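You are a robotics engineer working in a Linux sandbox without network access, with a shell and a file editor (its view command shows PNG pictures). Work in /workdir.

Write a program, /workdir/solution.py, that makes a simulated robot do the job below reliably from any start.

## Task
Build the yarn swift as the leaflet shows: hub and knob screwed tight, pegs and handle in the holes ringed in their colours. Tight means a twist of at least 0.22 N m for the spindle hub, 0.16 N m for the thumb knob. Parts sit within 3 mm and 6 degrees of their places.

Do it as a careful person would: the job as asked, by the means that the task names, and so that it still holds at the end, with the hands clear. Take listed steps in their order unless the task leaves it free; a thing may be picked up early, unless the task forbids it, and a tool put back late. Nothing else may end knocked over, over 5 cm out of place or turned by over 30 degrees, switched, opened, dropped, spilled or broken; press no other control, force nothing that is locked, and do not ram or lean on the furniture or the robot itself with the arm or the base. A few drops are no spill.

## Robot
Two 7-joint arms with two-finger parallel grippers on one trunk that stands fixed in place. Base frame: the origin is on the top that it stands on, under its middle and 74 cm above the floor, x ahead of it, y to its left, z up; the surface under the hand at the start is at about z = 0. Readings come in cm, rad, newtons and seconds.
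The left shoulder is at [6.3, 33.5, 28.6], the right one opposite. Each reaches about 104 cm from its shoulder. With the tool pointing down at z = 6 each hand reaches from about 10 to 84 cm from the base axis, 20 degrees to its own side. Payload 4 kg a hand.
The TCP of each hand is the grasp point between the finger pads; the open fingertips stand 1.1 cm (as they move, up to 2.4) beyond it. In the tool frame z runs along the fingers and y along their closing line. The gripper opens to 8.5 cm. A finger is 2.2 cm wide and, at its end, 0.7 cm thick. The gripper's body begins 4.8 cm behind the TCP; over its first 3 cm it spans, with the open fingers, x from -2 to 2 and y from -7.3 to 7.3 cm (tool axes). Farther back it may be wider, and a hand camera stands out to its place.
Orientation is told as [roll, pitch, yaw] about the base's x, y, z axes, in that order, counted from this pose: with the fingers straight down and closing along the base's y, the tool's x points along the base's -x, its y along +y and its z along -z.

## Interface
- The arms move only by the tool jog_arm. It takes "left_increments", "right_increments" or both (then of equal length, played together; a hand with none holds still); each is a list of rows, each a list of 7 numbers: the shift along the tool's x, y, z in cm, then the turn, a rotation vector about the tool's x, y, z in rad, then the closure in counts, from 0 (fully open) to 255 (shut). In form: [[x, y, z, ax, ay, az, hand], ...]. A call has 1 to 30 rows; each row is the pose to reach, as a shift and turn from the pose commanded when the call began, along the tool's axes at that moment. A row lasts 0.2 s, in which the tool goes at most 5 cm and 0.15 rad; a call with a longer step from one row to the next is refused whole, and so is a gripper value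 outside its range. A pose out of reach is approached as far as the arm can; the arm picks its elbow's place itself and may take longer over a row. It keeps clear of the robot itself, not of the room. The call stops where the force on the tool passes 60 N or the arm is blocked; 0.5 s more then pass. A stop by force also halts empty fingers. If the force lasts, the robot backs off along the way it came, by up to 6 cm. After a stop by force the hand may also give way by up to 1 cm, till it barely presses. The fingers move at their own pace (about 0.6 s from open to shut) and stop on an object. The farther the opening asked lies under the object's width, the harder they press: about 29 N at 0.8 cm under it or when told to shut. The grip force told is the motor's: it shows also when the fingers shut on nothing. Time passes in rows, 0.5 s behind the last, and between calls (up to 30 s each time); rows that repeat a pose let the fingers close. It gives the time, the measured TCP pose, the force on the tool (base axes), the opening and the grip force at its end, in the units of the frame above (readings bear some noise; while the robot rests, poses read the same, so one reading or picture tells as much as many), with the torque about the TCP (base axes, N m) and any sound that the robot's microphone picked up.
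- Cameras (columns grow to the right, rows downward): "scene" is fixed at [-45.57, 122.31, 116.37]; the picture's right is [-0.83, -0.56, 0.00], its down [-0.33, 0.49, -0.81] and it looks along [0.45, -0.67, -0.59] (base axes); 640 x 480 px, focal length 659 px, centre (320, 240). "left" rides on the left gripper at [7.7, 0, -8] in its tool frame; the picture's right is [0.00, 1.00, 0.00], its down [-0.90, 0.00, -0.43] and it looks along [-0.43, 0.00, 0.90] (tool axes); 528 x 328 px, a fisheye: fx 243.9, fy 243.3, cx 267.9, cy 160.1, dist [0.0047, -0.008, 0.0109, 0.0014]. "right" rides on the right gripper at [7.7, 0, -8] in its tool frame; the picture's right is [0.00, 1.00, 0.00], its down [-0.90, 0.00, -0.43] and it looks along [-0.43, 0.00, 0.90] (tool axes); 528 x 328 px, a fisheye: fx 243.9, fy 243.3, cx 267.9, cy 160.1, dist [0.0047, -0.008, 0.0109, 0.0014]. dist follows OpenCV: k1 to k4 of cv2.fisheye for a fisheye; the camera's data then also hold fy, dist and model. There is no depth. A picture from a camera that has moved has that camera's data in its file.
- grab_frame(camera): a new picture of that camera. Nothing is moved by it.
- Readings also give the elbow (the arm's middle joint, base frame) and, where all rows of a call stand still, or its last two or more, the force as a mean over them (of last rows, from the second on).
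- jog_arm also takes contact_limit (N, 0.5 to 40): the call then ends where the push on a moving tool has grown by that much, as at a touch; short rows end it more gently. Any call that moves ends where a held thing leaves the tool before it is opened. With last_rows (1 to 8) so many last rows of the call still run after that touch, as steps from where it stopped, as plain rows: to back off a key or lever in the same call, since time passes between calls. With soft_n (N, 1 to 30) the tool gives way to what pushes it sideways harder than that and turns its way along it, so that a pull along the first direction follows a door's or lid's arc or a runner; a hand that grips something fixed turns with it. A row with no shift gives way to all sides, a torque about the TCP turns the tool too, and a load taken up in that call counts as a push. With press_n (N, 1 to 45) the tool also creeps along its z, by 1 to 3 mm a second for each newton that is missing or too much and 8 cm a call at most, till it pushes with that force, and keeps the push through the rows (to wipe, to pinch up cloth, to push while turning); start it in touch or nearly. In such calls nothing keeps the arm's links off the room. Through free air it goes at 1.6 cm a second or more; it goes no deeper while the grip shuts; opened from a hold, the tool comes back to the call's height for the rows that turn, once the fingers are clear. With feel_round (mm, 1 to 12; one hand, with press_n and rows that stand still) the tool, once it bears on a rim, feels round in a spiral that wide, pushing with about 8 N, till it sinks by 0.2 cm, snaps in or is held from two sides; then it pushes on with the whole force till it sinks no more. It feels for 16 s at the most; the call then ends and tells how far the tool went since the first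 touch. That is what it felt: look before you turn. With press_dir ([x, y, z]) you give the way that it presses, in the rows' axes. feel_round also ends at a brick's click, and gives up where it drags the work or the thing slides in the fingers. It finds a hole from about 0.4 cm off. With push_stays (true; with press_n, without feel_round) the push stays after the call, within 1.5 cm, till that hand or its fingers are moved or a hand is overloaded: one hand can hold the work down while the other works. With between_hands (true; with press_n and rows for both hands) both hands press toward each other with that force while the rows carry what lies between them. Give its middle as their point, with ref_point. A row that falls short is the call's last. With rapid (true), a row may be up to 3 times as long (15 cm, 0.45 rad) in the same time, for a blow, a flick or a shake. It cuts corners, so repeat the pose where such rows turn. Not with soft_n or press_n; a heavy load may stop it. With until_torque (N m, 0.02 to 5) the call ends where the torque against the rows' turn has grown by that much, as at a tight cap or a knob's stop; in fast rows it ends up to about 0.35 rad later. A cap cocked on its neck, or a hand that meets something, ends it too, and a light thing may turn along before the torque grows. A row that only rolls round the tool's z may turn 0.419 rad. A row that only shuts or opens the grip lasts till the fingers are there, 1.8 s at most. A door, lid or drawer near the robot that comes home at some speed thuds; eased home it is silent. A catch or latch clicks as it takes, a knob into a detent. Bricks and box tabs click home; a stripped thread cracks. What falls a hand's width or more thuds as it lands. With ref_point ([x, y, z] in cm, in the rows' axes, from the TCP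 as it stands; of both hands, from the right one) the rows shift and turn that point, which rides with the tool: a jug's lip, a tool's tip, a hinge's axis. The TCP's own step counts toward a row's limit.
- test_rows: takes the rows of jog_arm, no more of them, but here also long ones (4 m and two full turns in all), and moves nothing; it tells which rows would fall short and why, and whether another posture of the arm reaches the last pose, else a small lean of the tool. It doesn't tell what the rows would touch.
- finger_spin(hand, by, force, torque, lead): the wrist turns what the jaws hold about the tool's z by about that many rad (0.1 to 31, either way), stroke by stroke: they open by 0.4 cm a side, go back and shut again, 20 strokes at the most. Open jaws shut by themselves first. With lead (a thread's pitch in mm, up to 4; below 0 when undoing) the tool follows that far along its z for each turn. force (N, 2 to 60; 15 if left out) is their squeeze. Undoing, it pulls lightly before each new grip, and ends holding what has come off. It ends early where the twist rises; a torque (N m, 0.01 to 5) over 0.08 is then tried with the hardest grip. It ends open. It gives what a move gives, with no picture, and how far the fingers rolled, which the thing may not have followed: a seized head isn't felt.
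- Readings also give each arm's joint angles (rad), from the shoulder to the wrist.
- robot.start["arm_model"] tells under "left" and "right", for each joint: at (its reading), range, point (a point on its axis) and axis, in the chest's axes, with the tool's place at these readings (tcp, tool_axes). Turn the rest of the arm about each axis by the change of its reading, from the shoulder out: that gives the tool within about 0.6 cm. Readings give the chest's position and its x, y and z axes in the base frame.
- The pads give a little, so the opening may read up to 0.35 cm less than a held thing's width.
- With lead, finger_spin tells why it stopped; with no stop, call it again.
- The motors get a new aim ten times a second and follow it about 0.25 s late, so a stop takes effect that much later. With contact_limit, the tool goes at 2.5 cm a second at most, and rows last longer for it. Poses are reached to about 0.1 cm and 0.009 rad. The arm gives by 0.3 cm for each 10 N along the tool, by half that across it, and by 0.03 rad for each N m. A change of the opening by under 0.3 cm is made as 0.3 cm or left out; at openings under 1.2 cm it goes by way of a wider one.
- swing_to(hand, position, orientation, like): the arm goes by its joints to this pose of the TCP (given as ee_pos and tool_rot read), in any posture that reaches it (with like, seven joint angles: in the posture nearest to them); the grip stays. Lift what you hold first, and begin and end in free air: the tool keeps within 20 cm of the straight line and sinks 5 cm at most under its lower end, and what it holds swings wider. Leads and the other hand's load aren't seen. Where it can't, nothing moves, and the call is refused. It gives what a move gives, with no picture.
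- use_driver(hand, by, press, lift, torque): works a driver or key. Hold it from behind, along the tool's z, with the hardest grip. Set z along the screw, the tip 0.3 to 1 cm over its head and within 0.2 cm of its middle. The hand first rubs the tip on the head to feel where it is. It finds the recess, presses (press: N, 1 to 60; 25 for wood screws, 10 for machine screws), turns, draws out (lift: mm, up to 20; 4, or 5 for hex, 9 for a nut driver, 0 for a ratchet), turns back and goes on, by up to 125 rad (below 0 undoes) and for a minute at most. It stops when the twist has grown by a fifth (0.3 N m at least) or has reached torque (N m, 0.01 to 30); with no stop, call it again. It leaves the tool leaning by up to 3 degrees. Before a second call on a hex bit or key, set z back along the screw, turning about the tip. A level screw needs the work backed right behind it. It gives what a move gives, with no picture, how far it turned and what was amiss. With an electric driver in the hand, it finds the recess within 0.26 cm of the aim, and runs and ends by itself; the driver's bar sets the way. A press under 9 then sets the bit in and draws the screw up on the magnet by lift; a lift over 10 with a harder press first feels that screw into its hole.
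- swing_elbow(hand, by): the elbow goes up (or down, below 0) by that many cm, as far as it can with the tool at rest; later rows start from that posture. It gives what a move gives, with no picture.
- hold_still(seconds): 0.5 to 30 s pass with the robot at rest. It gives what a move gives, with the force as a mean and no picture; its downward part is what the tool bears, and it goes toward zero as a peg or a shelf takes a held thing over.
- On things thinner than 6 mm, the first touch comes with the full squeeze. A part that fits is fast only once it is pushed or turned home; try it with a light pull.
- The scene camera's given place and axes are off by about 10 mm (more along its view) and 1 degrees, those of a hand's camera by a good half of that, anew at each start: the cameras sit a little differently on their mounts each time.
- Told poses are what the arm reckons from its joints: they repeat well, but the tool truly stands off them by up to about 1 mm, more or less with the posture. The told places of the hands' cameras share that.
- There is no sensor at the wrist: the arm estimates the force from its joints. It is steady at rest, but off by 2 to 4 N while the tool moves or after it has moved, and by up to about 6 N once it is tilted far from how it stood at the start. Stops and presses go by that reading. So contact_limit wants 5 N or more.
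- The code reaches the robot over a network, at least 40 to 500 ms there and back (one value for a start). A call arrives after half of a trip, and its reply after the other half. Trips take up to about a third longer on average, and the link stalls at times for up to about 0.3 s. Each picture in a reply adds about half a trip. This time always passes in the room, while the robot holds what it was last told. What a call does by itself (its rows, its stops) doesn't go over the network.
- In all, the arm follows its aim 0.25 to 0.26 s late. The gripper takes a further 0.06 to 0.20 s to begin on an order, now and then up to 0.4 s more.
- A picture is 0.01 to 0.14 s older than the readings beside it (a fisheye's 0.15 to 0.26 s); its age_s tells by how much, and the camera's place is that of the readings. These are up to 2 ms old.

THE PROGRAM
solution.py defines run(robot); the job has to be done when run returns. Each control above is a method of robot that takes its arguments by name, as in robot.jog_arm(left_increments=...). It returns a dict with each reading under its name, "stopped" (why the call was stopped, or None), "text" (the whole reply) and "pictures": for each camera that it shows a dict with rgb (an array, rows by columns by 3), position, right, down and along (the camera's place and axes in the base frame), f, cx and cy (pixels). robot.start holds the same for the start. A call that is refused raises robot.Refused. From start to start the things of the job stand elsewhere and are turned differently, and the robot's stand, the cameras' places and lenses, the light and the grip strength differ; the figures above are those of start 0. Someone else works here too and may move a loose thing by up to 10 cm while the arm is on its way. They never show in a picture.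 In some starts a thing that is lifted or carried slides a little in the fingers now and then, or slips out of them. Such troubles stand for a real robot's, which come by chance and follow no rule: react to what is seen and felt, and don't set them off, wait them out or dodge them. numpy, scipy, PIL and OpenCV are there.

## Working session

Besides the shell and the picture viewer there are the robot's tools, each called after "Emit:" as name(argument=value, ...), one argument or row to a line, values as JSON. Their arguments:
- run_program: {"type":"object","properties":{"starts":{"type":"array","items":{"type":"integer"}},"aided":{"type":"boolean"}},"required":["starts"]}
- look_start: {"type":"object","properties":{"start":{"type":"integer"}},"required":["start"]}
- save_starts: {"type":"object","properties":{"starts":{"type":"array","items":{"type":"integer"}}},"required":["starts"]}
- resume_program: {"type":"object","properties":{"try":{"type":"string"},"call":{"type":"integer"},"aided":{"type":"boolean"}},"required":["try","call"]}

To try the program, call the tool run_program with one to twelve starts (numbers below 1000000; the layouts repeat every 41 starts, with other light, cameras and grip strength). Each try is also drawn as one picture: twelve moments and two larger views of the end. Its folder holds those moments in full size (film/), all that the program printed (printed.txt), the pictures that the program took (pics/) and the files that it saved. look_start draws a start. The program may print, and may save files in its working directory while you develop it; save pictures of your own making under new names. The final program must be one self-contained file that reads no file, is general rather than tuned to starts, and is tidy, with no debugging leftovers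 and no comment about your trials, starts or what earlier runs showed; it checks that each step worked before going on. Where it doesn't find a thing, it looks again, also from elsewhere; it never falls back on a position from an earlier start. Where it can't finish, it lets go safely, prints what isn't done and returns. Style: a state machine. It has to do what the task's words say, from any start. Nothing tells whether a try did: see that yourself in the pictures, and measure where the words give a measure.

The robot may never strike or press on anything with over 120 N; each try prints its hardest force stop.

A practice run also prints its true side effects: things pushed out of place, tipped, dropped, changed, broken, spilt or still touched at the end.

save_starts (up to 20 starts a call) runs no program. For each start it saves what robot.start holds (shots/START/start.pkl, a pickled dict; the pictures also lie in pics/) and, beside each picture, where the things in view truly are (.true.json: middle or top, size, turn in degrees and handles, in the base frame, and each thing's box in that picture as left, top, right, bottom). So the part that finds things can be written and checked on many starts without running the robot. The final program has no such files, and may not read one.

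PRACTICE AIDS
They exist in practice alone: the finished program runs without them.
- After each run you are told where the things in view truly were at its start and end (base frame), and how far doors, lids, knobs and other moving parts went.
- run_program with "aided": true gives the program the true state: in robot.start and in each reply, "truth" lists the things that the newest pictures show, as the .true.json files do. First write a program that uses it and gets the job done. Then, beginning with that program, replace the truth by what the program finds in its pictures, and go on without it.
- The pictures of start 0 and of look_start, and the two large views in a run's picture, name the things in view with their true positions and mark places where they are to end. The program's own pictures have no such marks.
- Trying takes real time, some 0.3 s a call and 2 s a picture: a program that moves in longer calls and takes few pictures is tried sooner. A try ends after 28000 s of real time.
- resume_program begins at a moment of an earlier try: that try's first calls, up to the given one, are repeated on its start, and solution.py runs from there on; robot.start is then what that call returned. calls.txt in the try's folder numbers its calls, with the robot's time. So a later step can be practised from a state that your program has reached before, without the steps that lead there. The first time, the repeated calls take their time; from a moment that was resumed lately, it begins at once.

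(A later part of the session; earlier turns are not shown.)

```bash
cd /workdir; sed -n 1,330p src/h_build.py
```

```text
# ---------------------------------------------------------------- the state machine

State = enum.Enum("State", "SURVEY CALIBRATE CHOOSE_SITE PLAN PICK SLIDE CARRY SET_DOWN TIP_OVER INSERT SCREW CHECK "
                           "TURN_ARMS INSPECT RECOVER SEARCH GIVE_UP DONE")

SURVEY_POINT = np.array([36.0, 21.0, 44.0])
SWEEP = deg([90, 180, 270])
SEARCH_POINTS = [(36, 21), (36, -21), (38, 50), (38, -50), (20, 0), (48, 0), (5, 65), (5, -65)]
PARKING = [(60, 32, 36), (85, 32, 36), (35, 30, 38), (110, 32, 36), (10, 28, 42), (-10, 27, 42), (-30, 27, 44)]  # as for the left hand
TROUBLES_PER_STEP, PATIENCE = 8, 2700.0  # so many mishaps at one step, and so many seconds in all
AT_THE_SWIFT = (State.INSERT, State.SCREW, State.CHECK, State.TURN_ARMS)
STROKE, SEATED = deg(235), 0.28
PALM = 4.87  # how far the palm lies behind the TCP
PALM_PRESS, PAD_PRESS = 0.75, 0.35  # how far the hand is sent on past a touch; the arm answers with about 23 N a cm


def is_pressed_by_palm(part):
    return part.name == "spindle hub"


class Builder:
    """Each state is a method that returns the next state; a Trouble leads to RECOVER."""

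    def __init__(self, robot):
        self.robot, self.readings = robot, dict(robot.start)
        self.hands = [Hand(robot, side, self.readings) for side in ("left", "right")]
        self.scene = Scene(self.hands)
        self.lookout = Lookout(self.scene)
        DEV["scene"] = self.scene  # dev
        self.todo = self.scene.todo
        self.hand, self.parked = None, set()
        self.move, self.fitting, self.wanted_askew = None, False, 0.0
        self.views = []
        self.calibrated, self.swift_lost = False, False
        self.put_off = set()
        self.troubles, self.shifts = 0, 0

    def run(self, state=State.SURVEY):
        while state is not State.DONE:
            note(state.name, self.todo[0].part if self.todo else "")  # dev
            try:
                state = getattr(self, state.name.lower())()
            except (Trouble, self.robot.Refused) as trouble:
                print(f"{state.name}: {trouble}")
                note("TROUBLE", state.name, trouble); DEV["troubles"] = DEV.get("troubles", 0) + 1  # dev
                self.swift_lost |= state in AT_THE_SWIFT
                self.troubles += 1
                state = State.DONE if state is State.GIVE_UP else State.RECOVER if self.troubles <= TROUBLES_PER_STEP else State.GIVE_UP
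        print("Not done: " + ", ".join(step.part for step in self.todo) if self.todo else "The yarn swift is built.")

    # ------------------------------------------------------------ getting about

    def use(self, hand):
        """Make this the hand at work, and park the other one out of its way."""
        for other in self.hands:
            if other is not hand and other not in self.parked:
                self.park(other)
        self.hand = hand
        self.parked.discard(hand)

    def park(self, hand):
        for direction, radius, height in PARKING:
            rest = np.array([hand.sign * deg(direction), radius, height, np.clip(hand.here[3], deg(100), deg(260)), 0, 0])
            if self.scene.gap(gripper_boxes(FULL_OPENING), hand.place_of(rest), self.scene.obstacles(), 5) > 3 and self.travel(hand, rest):
                self.parked.add(hand)
                return
        raise Trouble(f"found no way to park the {hand.side} hand")

    def travel(self, hand, end):
        """Go to the hand coordinates by a free way; says whether there was one."""
        route = self.scene.route(hand, hand.here, end, hand.opening, hand.load, hand.hold)
        if route is None or not hand.reaches(route):
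            return False
        hand.follow(route, *((3.0, 0.11) if hand.load else ()))
        return True

    def hover(self, hand, point, height, twist):
        """Go to look down from over the point, as far as the hand reaches it and higher where something is in the way."""
        direction, radius = hand.coordinates(flat_pose(*point[:2]))[:2]
        obstacles = self.scene.obstacles()
        for lift, reach in itertools.product((0, 6, 12), (56, 48, 40)):
            end = np.array([direction, np.clip(radius, 31, reach), height + lift, twist, 0, 0])
            if self.scene.gap(gripper_boxes(hand.opening), hand.place_of(end), obstacles, 3) > 2.5:
                return self.travel(hand, end)
        return False

    def nearest_hand(self, point):
        return min(self.hands, key=lambda hand: abs(norm(point[:2] - hand.base[:2]) - 42) + 8 * (hand is not self.hand))

    def sweep(self, hand, twists=SWEEP):
        return twists if hand.here[3] < np.pi else twists[::-1]

    def observe(self, busy=None):
        """Take a picture with the hand at work, and follow the loose things in it."""
        view = self.hand.look()
        self.views = [view]
        self.lookout.notice_changes(view, busy)
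        return view

    def track_swift(self):
        """Follow the swift in the last picture, or else in another one from higher up; says whether the last one did."""
        hand, lookout = self.hand, self.lookout
        if lookout.track_swift(self.views):
            return True
        hand.follow([shifted(hand.pose, UP * 9)])
        self.observe(hand.load)
        if not lookout.track_swift(self.views) and not lookout.find_swift(self.views):
            self.swift_lost = True
            raise Trouble("the swift isn't where it stood")
        return False

    # ------------------------------------------------------------ the first look

    def survey(self):
        """Look over the whole table from high up, with both hands."""
        sweeps, self.views = {hand: self.sweep(hand) for hand in self.hands}, []
        for k in range(len(SWEEP)):
            paths = {}
            for hand, twists in sweeps.items():
                hand.closure = 220
                end = hand.coordinates(pose(SURVEY_POINT * (1, hand.sign, 1), TOOL_DOWN))
                end[3] = twists[k]
                risen = hand.here + (0, 0, np.clip(32 - hand.here[2], 0, 8), 0, 0, 0)
                paths[hand] = densify([hand.pose] + [hand.place_of(c) for c in between([risen, end])])
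            follow(paths)
            self.views += [hand.look(labelled=False) for hand in self.hands]
        self.parked.clear()
        self.lookout.survey(self.views)
        if self.scene.leaflet.pose is None:
            print("The leaflet isn't seen.")
        return State.CALIBRATE if self.lookout.bars else State.SEARCH

    def calibrate(self):
        """Look at a bar from close by and from all sides, which tells how each camera sits on its hand."""
        for hand in self.hands:
            self.use(hand)
            bar = min(self.lookout.bars, key=lambda bar: abs(norm(bar.middle - hand.base) - 40))
            for twist, height in zip(self.sweep(hand, deg([65, 140, 220, 295])), (9, 18, 9, 13)):
                if self.hover(hand, bar.middle, height, twist):
                    self.views.append(hand.look())
        matched = calibrate(self.lookout.bars, self.views, self.scene.things, (0.6, 0.3, 0.1))
        for hand in self.hands: note("mount", hand.side, hand.correction[:3, 3], np.degrees(rotvec(hand.correction)), matched)  # dev
        if matched < 0.5:
            self.views = []
            raise Trouble("the pictures of the bars don't agree")
        for part in self.scene.loose:
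            if part.shape.is_turned and part.hole is None:
                part.pose = None
        self.lookout.seek(self.views, 0.65)
        self.calibrated = True
        return State.SEARCH

    def search(self):
        """Look for whatever is lost where it was last seen, and for what is needed now all over the table as well."""
        lookout, scene = self.lookout, self.scene
        places = [part.last_seen for part in self.missing if part.last_seen is not None]
        places = [scene.site[:3, 3]] * self.swift_lost + places if scene.built else places
        for k, point in enumerate(map(np.array, places + SEARCH_POINTS)):
            if k >= len(places) and self.calibrated:
                self.put_off.update(lookout.lost)
            if not self.missing and not self.swift_lost:
                break
            self.look_round(point)
            self.swift_lost = self.swift_lost and not (lookout.track_swift(self.views) or lookout.find_swift(self.views))
            lookout.seek(self.views, 0.6 if k < len(places) else 0.68)
        if self.missing or self.swift_lost:
            self.troubles += 2
            raise Trouble("didn't find the " + ", the ".join([part.name for part in self.missing] + ["swift"] * self.swift_lost))
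        return State.CALIBRATE if not self.calibrated else State.PLAN if scene.built else State.CHOOSE_SITE

    @property
    def missing(self):
        """The lost things, but for those that were looked for in vain and aren't needed yet."""
        due = self.todo[0].part if self.todo else None
        at_hand = any(part.name == due and part.pose is not None for part in self.scene.loose)
        needed = [] if at_hand else [due] + ["peg block"] * (due == "skein peg")
        return [part for part in self.lookout.lost if part not in self.put_off or part.name in needed or not self.scene.built]

    def look_round(self, point):
        """Take pictures of the point from three sides."""
        hand, self.views = self.nearest_hand(point), []
        self.use(hand)
        hand.open(1.2)
        for twist in self.sweep(hand):
            if self.hover(hand, point, 22, twist):
                self.views.append(hand.look())

    def choose_site(self):
        scene = self.scene
        scene.site, stays = scene.best_site()
        if stays and not scene.blockers(self.todo[0]):
            self.build_in(scene.part("studded foot bar"))
        return State.PLAN

    # ------------------------------------------------------------ one part after the other

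    def build_in(self, part):
        self.scene.loose.remove(part)
        self.scene.built.append(part)
        part.step = self.todo.pop(0)
        if part.step.entry:
            part.pose = flat_pose(*self.scene.place(part.step)[:3, 3], part.yaw)
        self.troubles = self.shifts = 0
        note("BUILT", part.name)  # dev

    def is_on_thread(self, part):
        step = self.todo[0]
        return step.thread and part.name == step.part and self.scene.lift(part, step) < step.thread + 0.2

    def plan(self):
        """Choose the next move: clear the way, fit the next part, or first put it where it can be gripped for that."""
        scene = self.scene
        if self.missing or self.swift_lost:
            return State.SEARCH
        if not self.todo:
            return State.INSPECT
        if self.readings["time_s"] > PATIENCE:
            return State.GIVE_UP
        step = self.todo[0]
        parts = [part for part in scene.things if part in scene.loose and part.name == step.part]
        parts.sort(key=lambda part: scene.room_of(part, FOOTPRINTS))
        for part in parts if step.entry else ():
            if not step.thread and scene.lift(part, step) < SEATED:
                self.build_in(part)
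                return State.PLAN
            self.fitting = True
            if self.is_on_thread(part):
                if self.choose(part, [(0.0, part.pose)], True, lifted=False):
                    return State.PICK
                raise Trouble(f"found no way to the {part.name} on its thread")
        blockers = scene.blockers(step)
        if self.shifts < 6 and any(self.choose_spot(part) for part in blockers):
            return State.PICK
        if any(scene.room_of(part, [step.part]) < -2.3 and (part.cloud[:, 2].max() > scene.place(step)[2, 3]) for part in blockers):
            raise Trouble(f"can't clear the place of the {step.part}")
        self.fitting = True
        if any(self.choose(part, scene.seats(step, part), step.thread > 0) for part in parts):
            return State.PICK
        neighbours = [other for other in scene.things if other in scene.loose and other.name not in (step.part, "skein peg")
                      and is_near(other, parts[0])]
        parts[0].dead_ends.append(parts[0].pose)
        if self.shifts < 10 and any(self.choose_spot(part) for part in parts[:1] + neighbours):
            return State.PICK
        angle = scene.freeing_turn(parts[0])
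        if self.shifts < 10 and angle is not None:
            self.wanted_askew = scene.askew + angle
            return State.TURN_ARMS
        parts[0].lose()
        raise Trouble(f"found no way to take the {step.part}")

    def choose_spot(self, part):
        """Plan to put the part somewhere else on the table."""
        scene, self.fitting = self.scene, False
        if part.shape.is_turned:
            found = any(self.choose(part, scene.spots(part, lying)) for lying in (False, True)[:1 + (not part.upright)])
        else:
            found = self.choose(part, scene.spots(part)) or self.choose(part, scene.slides(part), lifted=False)
        self.shifts += found
        return found

    def choose(self, part, goals, straight=False, lifted=True):
        """Take the best move of the part to one of the goals for which the way is free and in reach."""
        scene = self.scene
        for move in itertools.islice(scene.moves(part, goals, self.hand, straight, lifted), 16):
            hand, grasp, place = move.hand, part.pose @ inverse(move.hold), move.goal @ inverse(move.hold)
            self.use(hand)
            approach = scene.route(hand, hand.here, hand.coordinates(shifted(grasp, UP * LOOK_HEIGHT)), move.opening)
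            carry = approach and ([place] * scene.can_slide(move) if not lifted else scene.route(
                hand, hand.coordinates(grasp), hand.coordinates(shifted(place, UP * LOOK_HEIGHT)), move.width, part, move.hold))
            note("   try", part.name, hand.side, DEV["cost"], "from", hand.coordinates(grasp), "to", hand.coordinates(place), "open", move.opening, bool(approach), bool(carry))  # dev
            if carry and hand.reaches([*approach, *[grasp] * 3, *carry, *[place] * 3]):
                self.move = move
                return True
        return False

    def take(self):
        """Go over the move's part, look at it closely and grip it; says False if it has to be planned anew."""
        part, hand, hold, width, opening = self.move[:5]
        scene = self.scene
        hand.open(opening)
        if not self.travel(hand, hand.coordinates(shifted(part.pose @ inverse(hold), UP * LOOK_HEIGHT))):
            raise Trouble(f"found no way to the {part.name}")
        before, view = part.pose, self.observe(part)
        if part in scene.built:
            if not self.track_swift():
                return False
        elif not self.lookout.confirm(part, view):
            self.lookout.lose(part)
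            raise Trouble(f"the {part.name} isn't where it was")
        grasp = part.pose @ inverse(hold)
        if self.missing or norm(part.pose[:3, 3] - before[:3, 3]) > 1.5 or scene.shaft_gap(grasp, opening, scene.obstacles(part)) < 0.05:
            self.troubles += 0.3
            return False
        hand.follow([shifted(grasp, UP * (LOOK_HEIGHT - 1))])
        short = hand.probe(grasp, 8, 0.5)
        if short > 0.3:
            if part in scene.loose:
                self.lookout.lose(part)
            raise Trouble(f"the fingers met something {short:.1f} cm above the {part.name}")
        note("   grasp off", hand.pose[:3, 3] - grasp[:3, 3])  # dev
        hand.grip(part, width)
        return True

    def pick(self):
        if not self.take():
            return State.PLAN
        hand = self.hand
        if self.is_on_thread(hand.load):
            self.regrip(hand.load.pose[2, 3])
            return State.SCREW
        if not self.move.lifted:
            return State.SLIDE
        hand.hold = shifted(hand.hold, -np.array([0, apply(hand.hold, hand.load.shape.middle)[1], 0]))
        hand.follow([shifted(hand.pose, UP * 1.5)], 0.75)
        return State.CARRY

    def slide(self):
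        """Draw the load along the table to its goal, and let go of it."""
        hand, part = self.hand, self.hand.load
        hand.follow([shifted(hand.pose, self.move.goal[:3, 3] - part.pose[:3, 3])], 0.8)
        self.leave(part)
        return State.PLAN

    def carry(self):
        """Bring the load over its goal."""
        hand, step = self.hand, self.todo[0]
        height = step.hover if self.fitting else 2.5
        if not self.travel(hand, hand.coordinates(shifted(self.move.goal @ inverse(hand.hold), UP * height))):
            raise Trouble(f"found no way to carry the {hand.load.name}")
```

```bash
cd /workdir; sed -n 330,620p src/h_build.py
```

```text
            raise Trouble(f"found no way to carry the {hand.load.name}")
        return State.INSERT if self.fitting and step.entry else State.SET_DOWN

    def measure_hold(self, view):
        hand = self.hand
        if not self.lookout.measure_hold(hand, view):
            raise Trouble(f"the {hand.load.name} isn't seen between the fingers")

    def aim(self, goals):
        """The tool pose that brings the load, as it is held now, to the nearest of the goals that has room."""
        hand, scene = self.hand, self.scene
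        options = [(cost + 2 * norm(rotvec(inverse(hand.load.pose) @ move.goal)), move)
                   for cost, move in scene.goal_costs(self.move._replace(hold=hand.hold), goals)]
        obstacles = scene.obstacles(hand.load)
        for _, move in sorted(options, key=lambda option: option[0]):
            if scene.drop_room(move, obstacles) < np.inf:
                self.move = move
                return move.goal @ inverse(move.hold)
        return None

    def approach(self, tool, height):
        """Hold the load at that height above its goal."""
        hand, above = self.hand, shifted(tool, UP * height)
        change = inverse(hand.pose) @ above
        if norm(rotvec(change)) < 0.1 and norm(change[:3, 3]) < 4:
            hand.follow([pose(np.r_[above[:2, 3], max(above[2, 3], hand.pose[2, 3] - 1)], above[:3, :3]), above], 1.0)
        elif not self.travel(hand, hand.coordinates(above)):
            raise Trouble(f"found no way to bring the {hand.load.name} into line")

    def let_go(self):
        hand = self.hand
        hand.open(self.move.width + 1.0)
        hand.follow([shifted(hand.pose, UP * 1.0), shifted(hand.pose, UP * LOOK_HEIGHT)], 2.0)

    def leave(self, part):
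        """Let go of the part on the table and see where it stands; says whether it is there."""
        self.let_go()
        part.pose = resting(part.shape, self.move.goal[:3, :3], *part.middle[:2])
        if not self.lookout.confirm(part, self.observe(part)):
            part.lose()
        return part.pose is not None

    def set_down(self):
        """Lower the load onto the table."""
        hand, part, goal = self.hand, self.hand.load, self.move.goal
        self.measure_hold(self.observe(part))
        if part.shape.is_turned:
            rotation = righted(part.pose, np.pi / 2 * (goal[2, 2] < 0.7))
            middle = apply(goal, part.shape.middle)
            goals = [(0.0, resting(part.shape, turn(UP * yaw) @ rotation, *middle[:2])) for yaw in deg(np.arange(0, 360, 30))]
        else:
            goals = [(0.0, goal)]
        tool = self.aim(goals)
        if tool is None:
            tool = shifted(hand.pose, -UP * part.cloud[:, 2].min())
        self.approach(tool, 1.2)
        short = hand.probe(shifted(tool, -UP * 0.6), 5.5, 0.2) - 0.6
        note("   set down", short)  # dev
        if short > 1.0:
            raise Trouble(f"the {part.name} met something {short:.1f} cm above the table")
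        if is_tipped(part, goal):
            return State.TIP_OVER
        if self.leave(part) and self.fitting:
            self.build_in(part)
            self.scene.site = part.pose
        return State.PLAN

    def tip_over(self):
        """Draw the fingers back along the table, so that the upper one tips the bar over the edge on which it stands."""
        hand, part = self.hand, self.hand.load
        hand.open(self.move.width + 0.6)
        part.lose()
        back = shifted(hand.pose, -4.5 * heading(azimuth(hand.pose[:3, 2])) + UP * 0.3)
        hand.follow([back], 0.5)
        hand.follow([shifted(back, UP * LOOK_HEIGHT)], 2.0)
        return State.SEARCH

    def insert(self):
        """Line the load up with its place, seen in one picture with it, and lower it there.

        What a picture tells least well is the distance, so further attempts aim a little nearer to the camera and farther.
        """
        hand, part, step, scene = self.hand, self.hand.load, self.todo[0], self.scene
        for nudge in (0, 0.2, -0.2, 0.4, -0.4):
            for is_first, gap in ((True, 0.8), (False, 0.3)):
                view = self.observe(part)
                if is_first or not step.has_tenon:
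                    self.measure_hold(view)
                self.track_swift()
                seats = scene.seats(step, part)
                tool = self.aim(seats if part.shape.is_turned else [min(seats, key=lambda seat: abs(wrap(azimuth(seat[1][:, 0]) - part.yaw)))])
                if tool is None or step.thread and tool[2, 2] > -0.975:
                    raise Trouble(f"the {part.name} has turned too far in the fingers")
                tool = shifted(tool, nudge * heading(azimuth(tool[:3, 0])))
                self.approach(tool, step.entry - step.thread + gap)
            note("   over", (hand.pose[:3, 3] - tool[:3, 3]))  # dev
            if self.plug(tool, step) if step.has_tenon else self.lower(tool):
                return State.SCREW if step.thread else State.CHECK
            hand.follow([pose(np.r_[hand.pose[:2, 3], tool[2, 3] + step.hover], tool[:3, :3])], 0.7)
        raise Trouble(f"the {part.name} doesn't go into its place")

    def lower(self, tool):
        """Lower the load by touch, feeling round where it bears on a rim; says whether it gets down to its place."""
        hand = self.hand
        short = hand.probe(shifted(tool, -UP * 0.7), 5.5, 0.25) - 0.7
        note("   lowered", short, hand.reading("ft_force"))  # dev
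        for _ in range(2):
            if short > 0.25:
                hand.jog(hand.rows([hand.pose] * 5), press_n=7, feel_round=3, press_dir=list(-hand.pose[2, :3]))
                short = hand.pose[2, 3] - tool[2, 3]
                note("   felt", short, hand.pose[:2, 3] - tool[:2, 3])  # dev
        return short < 0.35

    def plug(self, tool, step):
        """Lower a tenon most of the way into its hole; says whether it goes in. The arms give too easily to tell by touch alone."""
        short = self.hand.probe(shifted(tool, UP * 0.35), 5.5, 0.2)
        sag = self.lookout.sag(step, self.observe(self.hand.load))
        note("   plugged", short, "sag", sag, self.hand.reading("ft_force"), truth(self.hand.load))  # dev
        return short + sag < 0.45

    def screw(self):
        """Turn the part down its thread stroke by stroke, pressing so that the foot stays put, and tighten it."""
        hand, part, step = self.hand, self.hand.load, self.todo[0]
        seat = self.scene.place(step)[2, 3]
        level, turned = min(seat + step.thread, part.pose[2, 3]), 0.0
        hand.jog(hand.rows([shifted(hand.pose, -UP * 0.2)]))
        while turned < step.thread / PITCH + 4:
            before = hand.here[3]
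            stopped = self.stroke(np.clip(before - TWIST_LOW, 0.1, STROKE), ROW_TURN, 1.3 * step.tight if level < seat + 0.3 else None)
            turns = max(0.5, before - hand.here[3]) / (2 * np.pi)
            level = hand.pose[2, 3] + PALM - SPINDLE_LENGTH if turned and is_pressed_by_palm(part) else max(seat, level - PITCH * turns)
            turned += turns
            note("   stroke", np.degrees(before - hand.here[3]), "turns", turned, "at", hand.pose[:3, 3], hand.reading("ft_force"), hand.reading("torque"), hand.opening, hand.reading("elbow")); self.peek()  # dev
            if stopped and self.tighten(step, level):
                return State.CHECK
            self.regrip(level)
        raise Trouble(f"the {part.name} doesn't get tight")

    def peek(self):  # dev
        if DEV["truth"] and abs(self.hand.here[3] - TWIST_LOW) > 0.7: self.hand.look(False); note("      ", [(t["name"][:5], t["yaw"], t["centre"][2]) for t in DEV["truth"] if t["name"] in ("spindle hub", "thumb knob", "studded foot bar", "lower arm")])  # dev

    def stroke(self, angle, pace, twist=None):
        """Turn the load clockwise, following its thread; says whether the twist against it grew by that much."""
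        hand = self.hand
        axis, count = pose(hand.load.pose[:3, 3]), int(angle / pace) + 1
        poses = [axis @ flat_pose(0, 0, -PITCH * a / (2 * np.pi), -a) @ inverse(axis) @ hand.pose for a in np.linspace(0, angle, count + 1)[1:]]
        stop = hand.jog(hand.rows(poses), **({"until_torque": twist} if twist else {}))
        if stop and "torque" not in stop:
            raise Trouble(f"the hand can't turn on ({stop})")
        return stop is not None

    def regrip(self, level, twist=TWIST_HIGH):
        """Let go of the part whose underside is at that level, roll back to that twist, grip it again and press on it.

        The hub is pressed with the palm on its spindle, which leaves all of the pads' friction for the twist.
        """
        hand, part = self.hand, self.hand.load
        width, low, _ = GRIPS[part.name]
        yaw = tool_angles(hand.pose)[0]
        back = max(0.0, twist - hand.here[3])
        part.pose = flat_pose(*part.pose[:2, 3], level, part.yaw)
        by_palm = is_pressed_by_palm(part)
        press = PALM_PRESS if by_palm and level < self.scene.place(self.todo[0])[2, 3] + 0.3 else PAD_PRESS
        grasp = tool_pose(part.pose[:3, 3] + UP * (SPINDLE_LENGTH - PALM if by_palm else low + fingertip(width)), yaw)
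        hand.open(width + 1.3)
        above, count = shifted(grasp, UP * (0.8 + PALM_PRESS)), int(back / 0.2) + 1
        rolls = [above @ flat_pose(0, 0, 0, -back * k / count) for k in range(1, count + 1)]
        hand.jog(hand.rows(densify([hand.pose, above]) + rolls))
        grasp = grasp @ flat_pose(0, 0, 0, -back)
        hand.jog(hand.rows([shifted(grasp, UP * lift) for lift in ((0.3, 0.0, -press / 2, -press) if by_palm else (0.3, 0.0))]))
        hand.grip(part, width)
        if not by_palm:
            hand.jog(hand.rows([shifted(hand.pose, -UP * press)]))

    def tighten(self, step, level):
        """Turn on slowly as hard as the pads hold; says whether the part stands up to more than its twist, before and after."""
        for twist in (1.15 * step.tight, None, None, 1.15 * step.tight):
            self.regrip(level, deg(150))
            before = self.hand.here[3]  # dev
            held = self.stroke(0.4, 0.05, twist)
            note("   tighten", twist, held, np.degrees(before - self.hand.here[3]), self.hand.pose[:3, 3], self.hand.reading("ft_force"), self.hand.reading("torque"), self.hand.opening); self.peek()  # dev
            if twist and not held:
                return False
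        return True

    def check(self):
        """Let go, and see that the part sits in its place."""
        part, step = self.hand.load, self.todo[0]
        self.let_go()
        self.observe(part)
        self.track_swift()
        height = self.lookout.height_over(part, step, self.views)
        if height is None:
            part.pose = self.scene.place(step)
            part.lose()
            raise Trouble(f"the {part.name} isn't in its place")
        if height > SEATED:
            raise Trouble(f"the {part.name} sits {height:.1f} cm too high")
        self.build_in(part)
        return State.PLAN

    # ------------------------------------------------------------ the end

    def inspect(self):
        """Look at the whole swift from two sides: are the pegs and the handle in, and the arms over the foot bars?"""
        scene = self.scene
        hand = self.nearest_hand(scene.site[:3, 3])
        self.use(hand)
        hand.open(1.2)
        self.views = [hand.look() for twist in self.sweep(hand, deg([110, 230])) if self.hover(hand, scene.site[:3, 3], 30, twist)]
        self.track_swift()
        for part in scene.built[8:]:
            score, sight = likeness(part, self.views, scene.things)
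            note("   inspect", part.name, score, sight)  # dev
            if sight > 0.3 and score < 0.35:
                scene.built.remove(part)
                scene.loose.append(part)
                self.todo.append(part.step)
                part.lose()
        if self.todo:
            raise Trouble("something has come out of its hole")
        note("   askew", np.degrees(scene.askew))  # dev
        if abs(scene.askew) > deg(2.5) and self.shifts < 8:
            self.wanted_askew = 0.0
            return State.TURN_ARMS
        self.park(hand)
        return State.DONE

    def turn_arms(self):
        """Turn the arms about the spindle: back over the foot bars, or out of the way of a part that has fallen."""
        def angle():
            return np.clip(wrap(self.wanted_askew - scene.askew, np.pi), -0.8, 0.8)

        scene, lookout = self.scene, self.lookout
        self.shifts += 1
        if not any(self.choose(arm, [(0.0, scene.about_spindle(angle()) @ arm.pose)], lifted=False) for arm in scene.arms):
            raise Trouble("found no way to turn the arms")
        if self.take():
            hand, whole = self.hand, angle()
            hand.load = None
            hand.follow([scene.about_spindle(whole * k / 12) @ hand.pose for k in range(1, 13)])
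            lookout.move_swift(lookout.riders("lower arm") + lookout.riders("upper arm"), scene.about_spindle(whole))
            self.let_go()
        return State.PLAN

    # ------------------------------------------------------------ when something goes wrong

    def recover(self):
        """Put down what is held, or else get clear and look again."""
        hand, self.views = self.hand, []
        if hand is None:
            return State.SURVEY
        if hand.load and self.is_on_thread(hand.load):
            self.let_go()
        if hand.load:
            part, self.fitting = hand.load, False
            hand.probe(shifted(hand.pose, UP * 5), 15, 0.5)
            if any(self.aim(self.scene.spots(part, lying)) is not None for lying in (False, True)[:1 + part.shape.is_turned]):
                return State.CARRY
            raise Trouble(f"found no place to put the {part.name} down")
        if hand.opening > 0.45 and hand.closure == SHUT:
            hand.open(hand.opening + 1.0)
        hand.probe(shifted(hand.pose, UP * np.clip(16 - hand.pose[2, 3], 0, LOOK_HEIGHT)), 15, 0.5)
        return State.SEARCH

    def give_up(self):
        """Lower what is held till it rests, let go of it, and draw back."""
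        hand = self.hand
        if hand and hand.load:
            hand.probe(shifted(hand.pose, -UP * hand.load.cloud[:, 2].min()), 6, 0.5)
            self.let_go()
        if hand:
            self.park(hand)
        return State.DONE


def run(robot):
    Builder(robot).run()
```

```bash
cd /workdir/dev; ls; cat ed.py dv.py lg.sh; echo ------; cat t10.py; echo ------; cat t18.py; echo -----; cat ps.py; ls ../runs ../runs/029* | head -70
```

```text
a.png
b.png
build.sh
cam.py
dv.py
e1.py
e10.py
e11.py
e12.py
e13.py
e14.py
e15.py
e16.py
e2.py
e3.py
e4.py
e5.py
e6.py
e7.py
e8.py
e9.py
ed.py
keep.py
l.png
last.sh
lay.py
lay0.png
lay12.png
lay24.png
lg.sh
m1.py
m2.py
mont.py
p1.py
p2.py
p3.py
ps.log
ps.pkl
ps.py
ps_m.txt
ps_n.txt
s1.py
sc.png
t1.py
t10.py
t11.py
t12.py
t13.py
t14.py
t15.py
t16.py
t17.py
t18.py
t19.py
t2.py
t3.py
t4.py
t5.py
t6.py
t7.py
t8.py
t9.py
tables.pkl
tints.pkl
v1.py
v2.py
v3.py
v4.py
xlib.py
def sub(p,*pairs):
    p='/workdir/src/'+p+('' if p.endswith('.py') else '.py'); s=open(p).read()
    for a,b in zip(pairs[::2],pairs[1::2]):
        assert s.count(a)==1,(p,a,s.count(a))
        s=s.replace(a,b)
    open(p,'w').write(s)
def fn(p,name,new):
    """replace the def called name (up to the next def/class/comment rule at the same or lower indent)"""
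    import re
    p='/workdir/src/'+p+('' if p.endswith('.py') else '.py'); s=open(p).read()
    m=list(re.finditer(r'^( *)def %s\('%name,s,re.M)); assert len(m)==1,(name,len(m)); m=m[0]
    n=re.compile(r'\n+^ {0,%d}[^ \n]'%len(m.group(1)),re.M).search(s,m.end())
    e=n.start() if n else len(s)-1
    open(p,'w').write(s[:m.start()]+new.strip('\n')+s[e:])
import sys,glob,pickle,json,time
sys.path.insert(0,'/workdir/dev')
from mont import mont,load
import numpy as np
np.set_printoptions(precision=3,suppress=True,linewidth=200)
def src(*names):
    g={'__name__':'sol'}
    for f in sorted(glob.glob('/workdir/src/*.py')):
        if f.split('/')[-1][0] in names[0]: exec(compile(open(f).read(),f,'exec'),g)
    return g
def truths(o):
    T={}
    for p in o:
        for t in p['truth'] or []: T[(t['name'],tuple(t['centre']))]=t
    return list(T.values())
def tpose(S,t):
    n=t['name'].replace('yarn swift leaflet','leaflet'); sh=S['SHAPES'][n]
    yaw=np.radians(t['yaw'])+(np.pi/2 if n in('leaflet','peg block') else 0)
    R=S['turn']([0,0,yaw])
    if t['tilt']>45: R=R@S['turn']([0,np.pi/2,0])
    c=np.array(t['centre'],float)
    T=S['pose'](c-R@sh.middle,R)
    T[2,3]+=t['foot_top_z'][0]-S['apply'](T,sh.corners)[:,2].min()
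    return n,T
class FH: pass
def views_of(S,o,tint_from=None):
    H={}
    for h in('left','right'):
        ps=[p for p in o if p['hand']==h]
        if not ps: continue
        f=FH(); f.side=h; f.correction=np.eye(4); M=[]
        for p in ps:
            st=p['st']; tool=S['pose'](st[h+'_ee_pos'],S['Rotation'].from_euler('xyz',st[h+'_tool_rot']).as_matrix()@S['TOOL_DOWN'])
            M.append(S['inverse'](tool)@S['camera_pose'](p))
        M=np.array(M); f.told_mount=S['pose'](M[:,:3,3].mean(0),S['Rotation'].from_matrix(M[:,:3,:3]).mean().as_matrix()); H[h]=f
    V=[]
    for p in o:
        f=H[p['hand']]; f.opening=p['st'][p['hand']+'_width']; V.append(S['View'](p,f))
    for h,f in H.items(): f.table_tint=S['table_tint']([v for v in V if v.hand is f])
    for v in V: v.label()
    return V,H
COL=np.array([(90,130,220),(110,60,30),(240,170,100),(255,240,0),(0,170,0),(0,200,200),(255,0,0),(230,230,230),(0,0,0),(170,255,170),(255,0,255),(120,0,120),(0,0,0)],np.uint8)
import cv2
def overlay(v,outs,k=2):
    im=cv2.resize(v.rgb.astype(np.uint8),None,fx=k,fy=k,interpolation=cv2.INTER_CUBIC)
    for o in outs:
        if o.view is not v or not len(o.points): continue
        P=v.project(o.points@o.part.pose[:3,:3].T+o.part.pose[:3,3])
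        for q,c in((o.found,(0,255,0)),(P,(255,0,255))):
            for a in ((q+.5)*k).astype(int):
                if 0<=a[0]<im.shape[1] and 0<=a[1]<im.shape[0]: im[a[1],a[0]]=c
    return im
import re
def run_views(S,run):
    """views of a run with the mounts from its log"""
    o=load('/workdir/runs/'+run); H={}
    log=open('/workdir/runs/'+run+'/log.txt').read()
    m=re.search(r'/workdir/runs/(\w+)/state_',log); first=o
    while m:
        first=load('/workdir/runs/'+m.group(1)); m=re.search(r'/workdir/runs/(\w+)/state_',open('/workdir/runs/'+m.group(1)+'/log.txt').read())
    _,H=views_of(S,first[:6])
    for h,f in H.items():
        m=re.findall(r'mount %s \[(.*?)\] \[(.*?)\]'%h,log)
        if m: f.correction=S['pose'](np.array(m[-1][0].split(),float),S['turn'](np.radians(np.array(m[-1][1].split(),float))))
    def at(t):
        out=[]
        for p in o:
            if abs(p['t']-t)<0.06:
                f=H[p['hand']]; f.opening=p['st'][p['hand']+'_width']
                if 'correction' in p: f.correction=p['correction']
                v=S['View'](p,f).label(); v.p=p; out.append(v)
        return out
    return o,H,at
def tparts(S,p):
    out=[]
    for t in p['truth']:
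        if t['name'].replace('yarn swift leaflet','leaflet') in S['SHAPES']:
            n,T=tpose(S,t); out.append(S['Part'](n,T))
    return out
def mparts(S,p):
    return [S['Part'](n,T) for n,T in p['parts']]
#!/bin/bash
# lg.sh run [from to]
cat /workdir/runs/$1/log.txt | sed -e 's/ tilt 0.0\/0//g' -e 's/  */ /g' | awk -v a=${2:-0} -v b=${3:-99999} '$1>=a && $1<=b' | cut -c1-200
------
from dv import *
S=src('abcdefg'); S['DEV']['log']=sys.stdout
def test(run,name,ts,todo=0):
    o,H,at=run_views(S,run); V=[v for t in ts for v in at(t)]
    P=mparts(S,V[-1].p); S['DEV']['truth']=V[-1].p['truth']
    class Sc: pass
    sc=S['Scene'].__new__(S['Scene']); sc.table=S['flat_pose'](30,0); sc.fixtures=[]; sc.block=S['Part']('peg block'); sc.built=[None]*5*todo; sc.__class__=type('X',(S['Scene'],),{'things':property(lambda s:[p for p in s.loose if p.pose is not None])})
    part=S['Part'](name); part.last_seen=np.zeros(3); sc.loose=[p for p in P if p.name!=name]+[part]
    t0=time.time(); S['Lookout'](sc).find_fallen(part,V,0.6); print('took',round(time.time()-t0,1))
test('026_start28','cross foot bar',[162.5,167.8,173.4])
test('026_start0','lower arm',[556.7,562.9,569.8])
test('026_start0','upper arm',[647.6,653.6,641.6])
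test('026_start28','spindle hub',[162.5,167.8,173.4])
test('027_start3','thumb knob',[634.5,638.8,643.1],1)
------
"""planning-only test of fallen parts: t18.py state part n seed"""
from dv import *
import copy,io
S=src('abcdefghz'); g=S; norm=S['norm']; LOG=io.StringIO(); S['DEV']['log']=LOG
class R:
    Refused=KeyError; t0=0
    def test_rows(s,**k): return {'text':'every row is in reach'}
def loadb(name):
    L=S['Loader'](open(name,'rb')); L.robot=R(); b=L.load(); b.put_off=set(); b.readings=b.hands[0].readings; S['DEV']['scene']=b.scene; return b
def tele(h,c):
    T=h.place_of(c); h.readings[h.side+'_ee_pos']=T[:3,3]; h.readings[h.side+'_tool_rot']=S['Rotation'].from_matrix(T[:3,:3]@S['TOOL_DOWN']).as_euler('xyz')
    j=list(h.readings[h.side+'_joint angles']); j[6]=(np.pi-c[3])*h.sign; h.readings[h.side+'_joint angles']=j
def use(b,h): b.hand=h
S['Builder'].use=use
rng=np.random.default_rng(int(sys.argv[4])); name=sys.argv[2]; res=[]; only=[int(k) for k in sys.argv[5:]]
for trial in range(int(sys.argv[3])):
    b=loadb(rng.choice(glob.glob('/workdir/runs/'+sys.argv[1]))); sc=b.scene
    if not b.todo or b.todo[0].part!=name: continue
    for h in b.hands: tele(h,np.array([h.sign*1.0,32,36,3.1,0,0]))
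    cand=[p for p in sc.loose if p.name==name]; part=cand[0]; home=part.middle
    for p in cand[1:]: sc.loose.remove(p); sc.fixtures.append(p) if 0 else None
    part.hole=None; part.last_seen=home
    st=S['stances'](part.shape)[1:]+S['stances'](part.shape)[:1]*(name in('bearing ring','thumb knob') or not part.shape.is_turned)
    if name=='bearing ring': st=st[1:]
    while 1:
        c=(home+(sc.site[:3,3]-home)*rng.uniform(0,1)**1.5)[:2]+rng.normal(0,5,2); yaw=rng.uniform(0,6.3)
        part.pose=S['resting'](part.shape,S['turn']([0,0,yaw])@st[rng.integers(len(st))][:3,:3],*c)
        ob=sc.obstacles(part); ob[:,3]=0
        if S['box_gap'](part.shape.boxes,part.pose,ob,1)>0.15 and sc.on_table(part.middle,2): break
    if only and trial not in only: continue
    start=part.pose; seq=[]; t0=time.time(); gap=S['box_gap'](part.shape.boxes,part.pose,ob,9)
    for k in range(8):
        try: s=S['_plan'](b).name
        except S['Trouble'] as e: seq.append('FAIL '+str(e)); break
        if s=='PICK':
            m=b.move
            if b.fitting: seq.append('fit'); break
            seq.append(m.part.name[:5]+':%.1f'%m.goal[2,2]); m.part.pose=m.goal
            if S['is_tipped'](m.part,m.goal):
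                lv=S['turn']([0,0,-m.part.yaw])@m.goal[:3,:3]; roll=S['rotvec'](lv)[0]; r0=S['rotvec'](S['turn']([0,0,-m.part.yaw])@start[:3,:3])[0]
                roll=np.sign(roll)*np.floor(abs(roll)/(np.pi/2))*np.pi/2
                m.part.pose=S['resting'](part.shape,S['turn']([0,0,m.part.yaw])@S['turn']([roll,0,0]),*m.part.middle[:2])
        elif s=='TURN_ARMS':
            a=np.clip(S['wrap'](b.wanted_askew-sc.askew,np.pi),-.8,.8); b.shifts+=1
            ok=any(b.choose(arm,[(0.0,sc.about_spindle(a)@arm.pose)],lifted=False) for arm in sc.arms); seq.append('turn%.0f%s'%(np.degrees(a),'' if ok else 'FAIL'))
            if not ok: break
            b.lookout.move_swift(b.lookout.riders('lower arm')+b.lookout.riders('upper arm'),sc.about_spindle(a))
        else: seq.append(s); break
    res.append(seq[-1]=='fit')
    print(trial,np.round(start[:3,3],1),'axis',start[:3,2].round(1),'gap %.1f site %.0f'%(gap,norm((start-sc.site)[:2,3])),seq,'%.0fs'%(time.time()-t0),flush=True)
    if only:
        print(LOG.getvalue()[-600:]); step=b.todo[0]; print('hole',sc.place(step)[:3,3],'part',part.pose[:3,3],part.pose[:3,2]); ob=sc.obstacles(part)
        for g_ in S['grasps'](part):
            for h in b.hands:
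                hold=S['inverse'](g_.tool)@part.pose; st_=(h.strain(g_.tool),h.strain(S['shifted'](g_.tool,S['UP']*7)))
                if max(st_)<99:
                    m=S['Move'](part,h,hold,g_.width,0); gc=list(sc.goal_costs(m,sc.seats(step,part)))
                    print(h.side,np.degrees(h.coordinates(g_.tool)[3:5]).round(),np.round(st_,1),sc.grip_room(part,g_,ob),len(gc),sorted(round(float(c+sc.drop_room(o,ob)),1) for c,o in gc)[:5])
print(sum(res),len(res))
if only and len(sys.argv)>5:
    pass
-----
"""planning-only whole runs: ps.py mode seed layouts...   mode letters: m mirror, v someone moves, s slips, d detail"""
from dv import *
import io,contextlib,collections,traceback
S=src('abcdefgh'); norm,pose,UP,inverse,apply=[S[k] for k in('norm','pose','UP','inverse','apply')]; Rot=S['Rotation']
TAB=pickle.load(open('tables.pkl','rb')); mode=sys.argv[1]
class Fake:
    class Refused(Exception): pass
    def __init__(s,k):
        s.start=pickle.load(open(f'/workdir/shots/{k}/start.pkl','rb')); s.t=0; s.near=[]; s.r={k:v for k,v in s.start.items() if k.startswith(('left_','right_'))}; s.slip=None
    def test_rows(s,**k): return {'text':'every row is in reach'}
    def jog_arm(s,**k):
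        b=s.b; sc=b.scene
        for h in b.hands:
            rows=k.get(h.side+'_increments')
            if not rows: continue
            assert len(rows)<=30
            T0=h.pose; tw=h.here[3]; ob=None
            for n,r in enumerate(rows):
                T=T0@pose(r[:3],S['turn'](r[3:6])); tw+=S['wrap'](h.coordinates(T)[3]-tw)
                if sc.table is not None and n%2==0 and b.calibrated:
                    me=[h.load]+([b.move.part] if b.move else [])
                    ob=sc.obstacles(*me) if ob is None else ob
                    g=sc.gap(S['gripper_boxes'](h.opening),T,ob)
                    if g<0.02 and s.state not in('INSERT','SET_DOWN','CHECK','SCREW') or g<=0 and s.state in ('SCREW','CHECK') and r[2]<0.01: 'CHECK'==s.state and 'ring' in b.todo[0].part or s.near.append(s.state[:4]+':'+(b.todo[0].part[:5] if b.todo else ''))
                    if 'r' in mode and h.strain(T)==np.inf: s.near.append('reach'+s.state[:4])
            j=list(s.r[h.side+'_joint angles']); j[6]=(np.pi-tw)*h.sign
            c=rows[-1][6]; w=8.6*(1-c/255) if c<255 else b.move.width
            if s.slip and h.load and s.state=='CARRY': w=0; s.drop(h.load); s.slip=None
            s.r.update({h.side+'_ee_pos':T[:3,3],h.side+'_tool_rot':Rot.from_matrix(T[:3,:3]@S['TOOL_DOWN']).as_euler('xyz'),h.side+'_joint angles':j,h.side+'_width':w})
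        s.t+=0.2*len(rows or k['left_increments'])+0.8
        return {**s.r,'time_s':s.t,'text':'','stopped':'torque' if 'until_torque' in k else None}
    def scatter(s,part,centre,sigma,rests):
        sc=s.b.scene; ob=sc.obstacles(part); ob[:,3]=0; old=part.pose
        for n in range(999):
            part.pose=rests(centre()+rng.normal(0,sigma*(1+n/50),2))
            if S['box_gap'](part.shape.boxes,part.pose,ob,1)>0.15 and sc.on_table(part.middle,2): break
        else: part.pose=old
        s.true[part]=part.pose
    def drop(s,part):
        st=S['stances'](part.shape); name=part.name; long=part.shape.size[0]>9; yaw=part.yaw; c=part.middle[:2]; goal=s.b.move.goal[:2,3]
        st=st[:1] if name=='bearing ring' else st[1:] if name in('skein peg','winding handle','spindle hub') else st[:1]*2+st
        R=st[rng.integers(len(st))][:3,:3]; s.log.append('DROP%s%.0f'%(name[:5],R[2,2]))
        s.scatter(part,lambda:c+(goal-c)*rng.uniform(0,.7)**2,2 if long else 4,lambda c:S['resting'](part.shape,S['turn']([0,0,yaw+rng.normal(0,.3 if long else 3)])@R,*c))
def run(k,seed):
    global rng; rng=np.random.default_rng(seed*100+k); R=Fake(k); LOG=io.StringIO(); S['DEV']['log']=LOG; R.log=[]; R.true={}
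    T={}
    for f in glob.glob(f'/workdir/shots/{k}/pics/*.true.json'):
        for t in json.load(open(f))['things']: T[(t['name'],tuple(t['centre']))]=t
    things=[tpose(S,t) for t in T.values() if t['name'].replace('yarn swift leaflet','leaflet') in S['SHAPES']]
    L=dict(things)['leaflet']; table=TAB.get(k,S['flat_pose'](L[0,3]-30.5,L[1,3])); M=np.diag([1,-1 if 'm' in mode else 1,1,1.])
    table=M@table@M; things=[(n,S['shifted'](M@P@M,np.r_[rng.normal(0,.1,2),0])) for n,P in things]
    b=R.b=S['Builder'](R); sc=b.scene; lk=b.lookout
    def survey(v):
        sc.table=table; left=list(things)
        for p in [sc.leaflet,sc.block]+sc.loose:
            i=next((i for i,(n,P) in enumerate(left) if n==p.name),None)
            if i is None: p.pose=S['flat_pose'](40,45); continue
            p.pose=left.pop(i)[1]
            if p.name=='skein peg': p.hole=1
        R.true={p:p.pose for p in sc.loose}
    def seek(v,least,parts=None):
        for p in lk.lost: p.pose=R.true[p]
    def height_over(part,step,v,least=0): part.pose=S['flat_pose'](*sc.place(step)[:3,3],part.yaw); return 0
    lk.survey=survey; lk.seek=seek; lk.confirm=lambda p,v:True; lk.notice_changes=lambda *a:0; lk.track_swift=lambda v:True; lk.measure_hold=lambda *a:True; lk.sag=lambda *a:0; lk.height_over=height_over; lk.find_crank=lambda *a:0
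    S['calibrate']=lambda *a:1; S['likeness']=lambda *a:(1,1); S['Hand'].look=lambda *a,**k:None
    def lose(part):
        if R.true.get(part) is not part.pose and R.state!='CARRY':
            R.true[part]=part.pose
            if R.state=='TIP_OVER':
                roll=S['rotvec'](S['turn']([0,0,-part.yaw])@part.pose[:3,:3])[0]; roll=np.sign(roll)*np.floor(abs(roll)/(np.pi/2))*np.pi/2
                R.true[part]=S['resting'](part.shape,S['turn']([0,0,part.yaw])@S['turn']([roll,0,0]),*part.middle[:2])
        part.last_seen,part.pose,part.hole=part.middle,None,None
    S['Part'].lose=lose
    moves=set(rng.choice(13,2,replace=False)) if 'v' in mode else set(); slips=set(rng.choice(13,2,replace=False)) if 's' in mode else set()
    for st in S['State']:
        if st.name=='DONE': continue
        def wrap(f,name):
            def g():
                R.state=name; n=len(sc.built)
                if name=='PLAN' and n in moves and b.todo:
                    moves.discard(n); p=next(p for p in sc.loose if p.name==b.todo[0].part)
                    if p.hole is None and p.pose is not None:
                        P=p.pose; R.log.append('MOVE'+p.name[:5]); R.scatter(p,lambda:S['heading'](rng.uniform(0,7))[:2]*rng.uniform(5,10),0.01,lambda c:S['shifted'](P,np.r_[c,0]))
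                if name=='CARRY' and n in slips: slips.discard(n); R.slip=1
                if name=='PICK' and not b.fitting: R.log.append(b.move.part.name[:5]+'>')
                if name=='PICK' and b.fitting and S['DEV']['cost']>6: R.log.append('%s$%.0f'%(b.move.part.name[:5],S['DEV']['cost']))
                if name in('TURN_ARMS','TIP_OVER','SLIDE'): R.log.append(name[:4])
                return f()
            return g
        setattr(b,st.name.lower(),wrap(getattr(b,st.name.lower()),st.name))
    out=io.StringIO(); t0=time.time()
    with contextlib.redirect_stdout(out):
        try: b.run()
        except Exception: print(traceback.format_exc()[-700:])
    lines=[l for l in out.getvalue().strip().split('\n') if 'slipped' not in l]; ok=lines[-1].startswith('The yarn')
    print(k,'OK ' if ok else 'BAD','%.0fs/%.0f'%(R.t,time.time()-t0),' '.join(R.log),dict(collections.Counter(R.near)) or '',dict(collections.Counter(lines[:-1] if ok else lines)) or '',flush=True)
    if 'd' in mode: open('ps.log','w').write(LOG.getvalue()); pickle.dump([(p.name,p.pose) for p in sc.things],open('ps.pkl','wb'))
    return b
if __name__=='__main__':
    for k in [int(a) for a in sys.argv[3:]] or range(30): run(k,int(sys.argv[2]))
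../runs:
003_start0
004_start0
005_start0
006_start0
007_start0
008_start0
009_start0
010_start0
011_start0
012_start0
013_start0
014_start0
015_start0
015_start11
015_start15
015_start2
015_start22
015_start8
016_start15
016_start2
016_start8
017_start11
017_start13
017_start15
017_start2
017_start20
017_start22
017_start23
017_start24
017_start3
017_start4
017_start7
017_start8
018_start0
018_start12
018_start28
018_start3
019_start0
019_start12
019_start28
019_start3
020_start0
021_start0
021_start12
021_start28
021_start3
022_start0
023_start0
024_start0
025_start0
026_start0
026_start12
026_start28
026_start3
027_start3
028_start3
029_start1
029_start14
029_start19
029_start2
029_start23
029_start5
029_start7
029_start9

../runs/029_start1:
calls.txt
film
film.png
```

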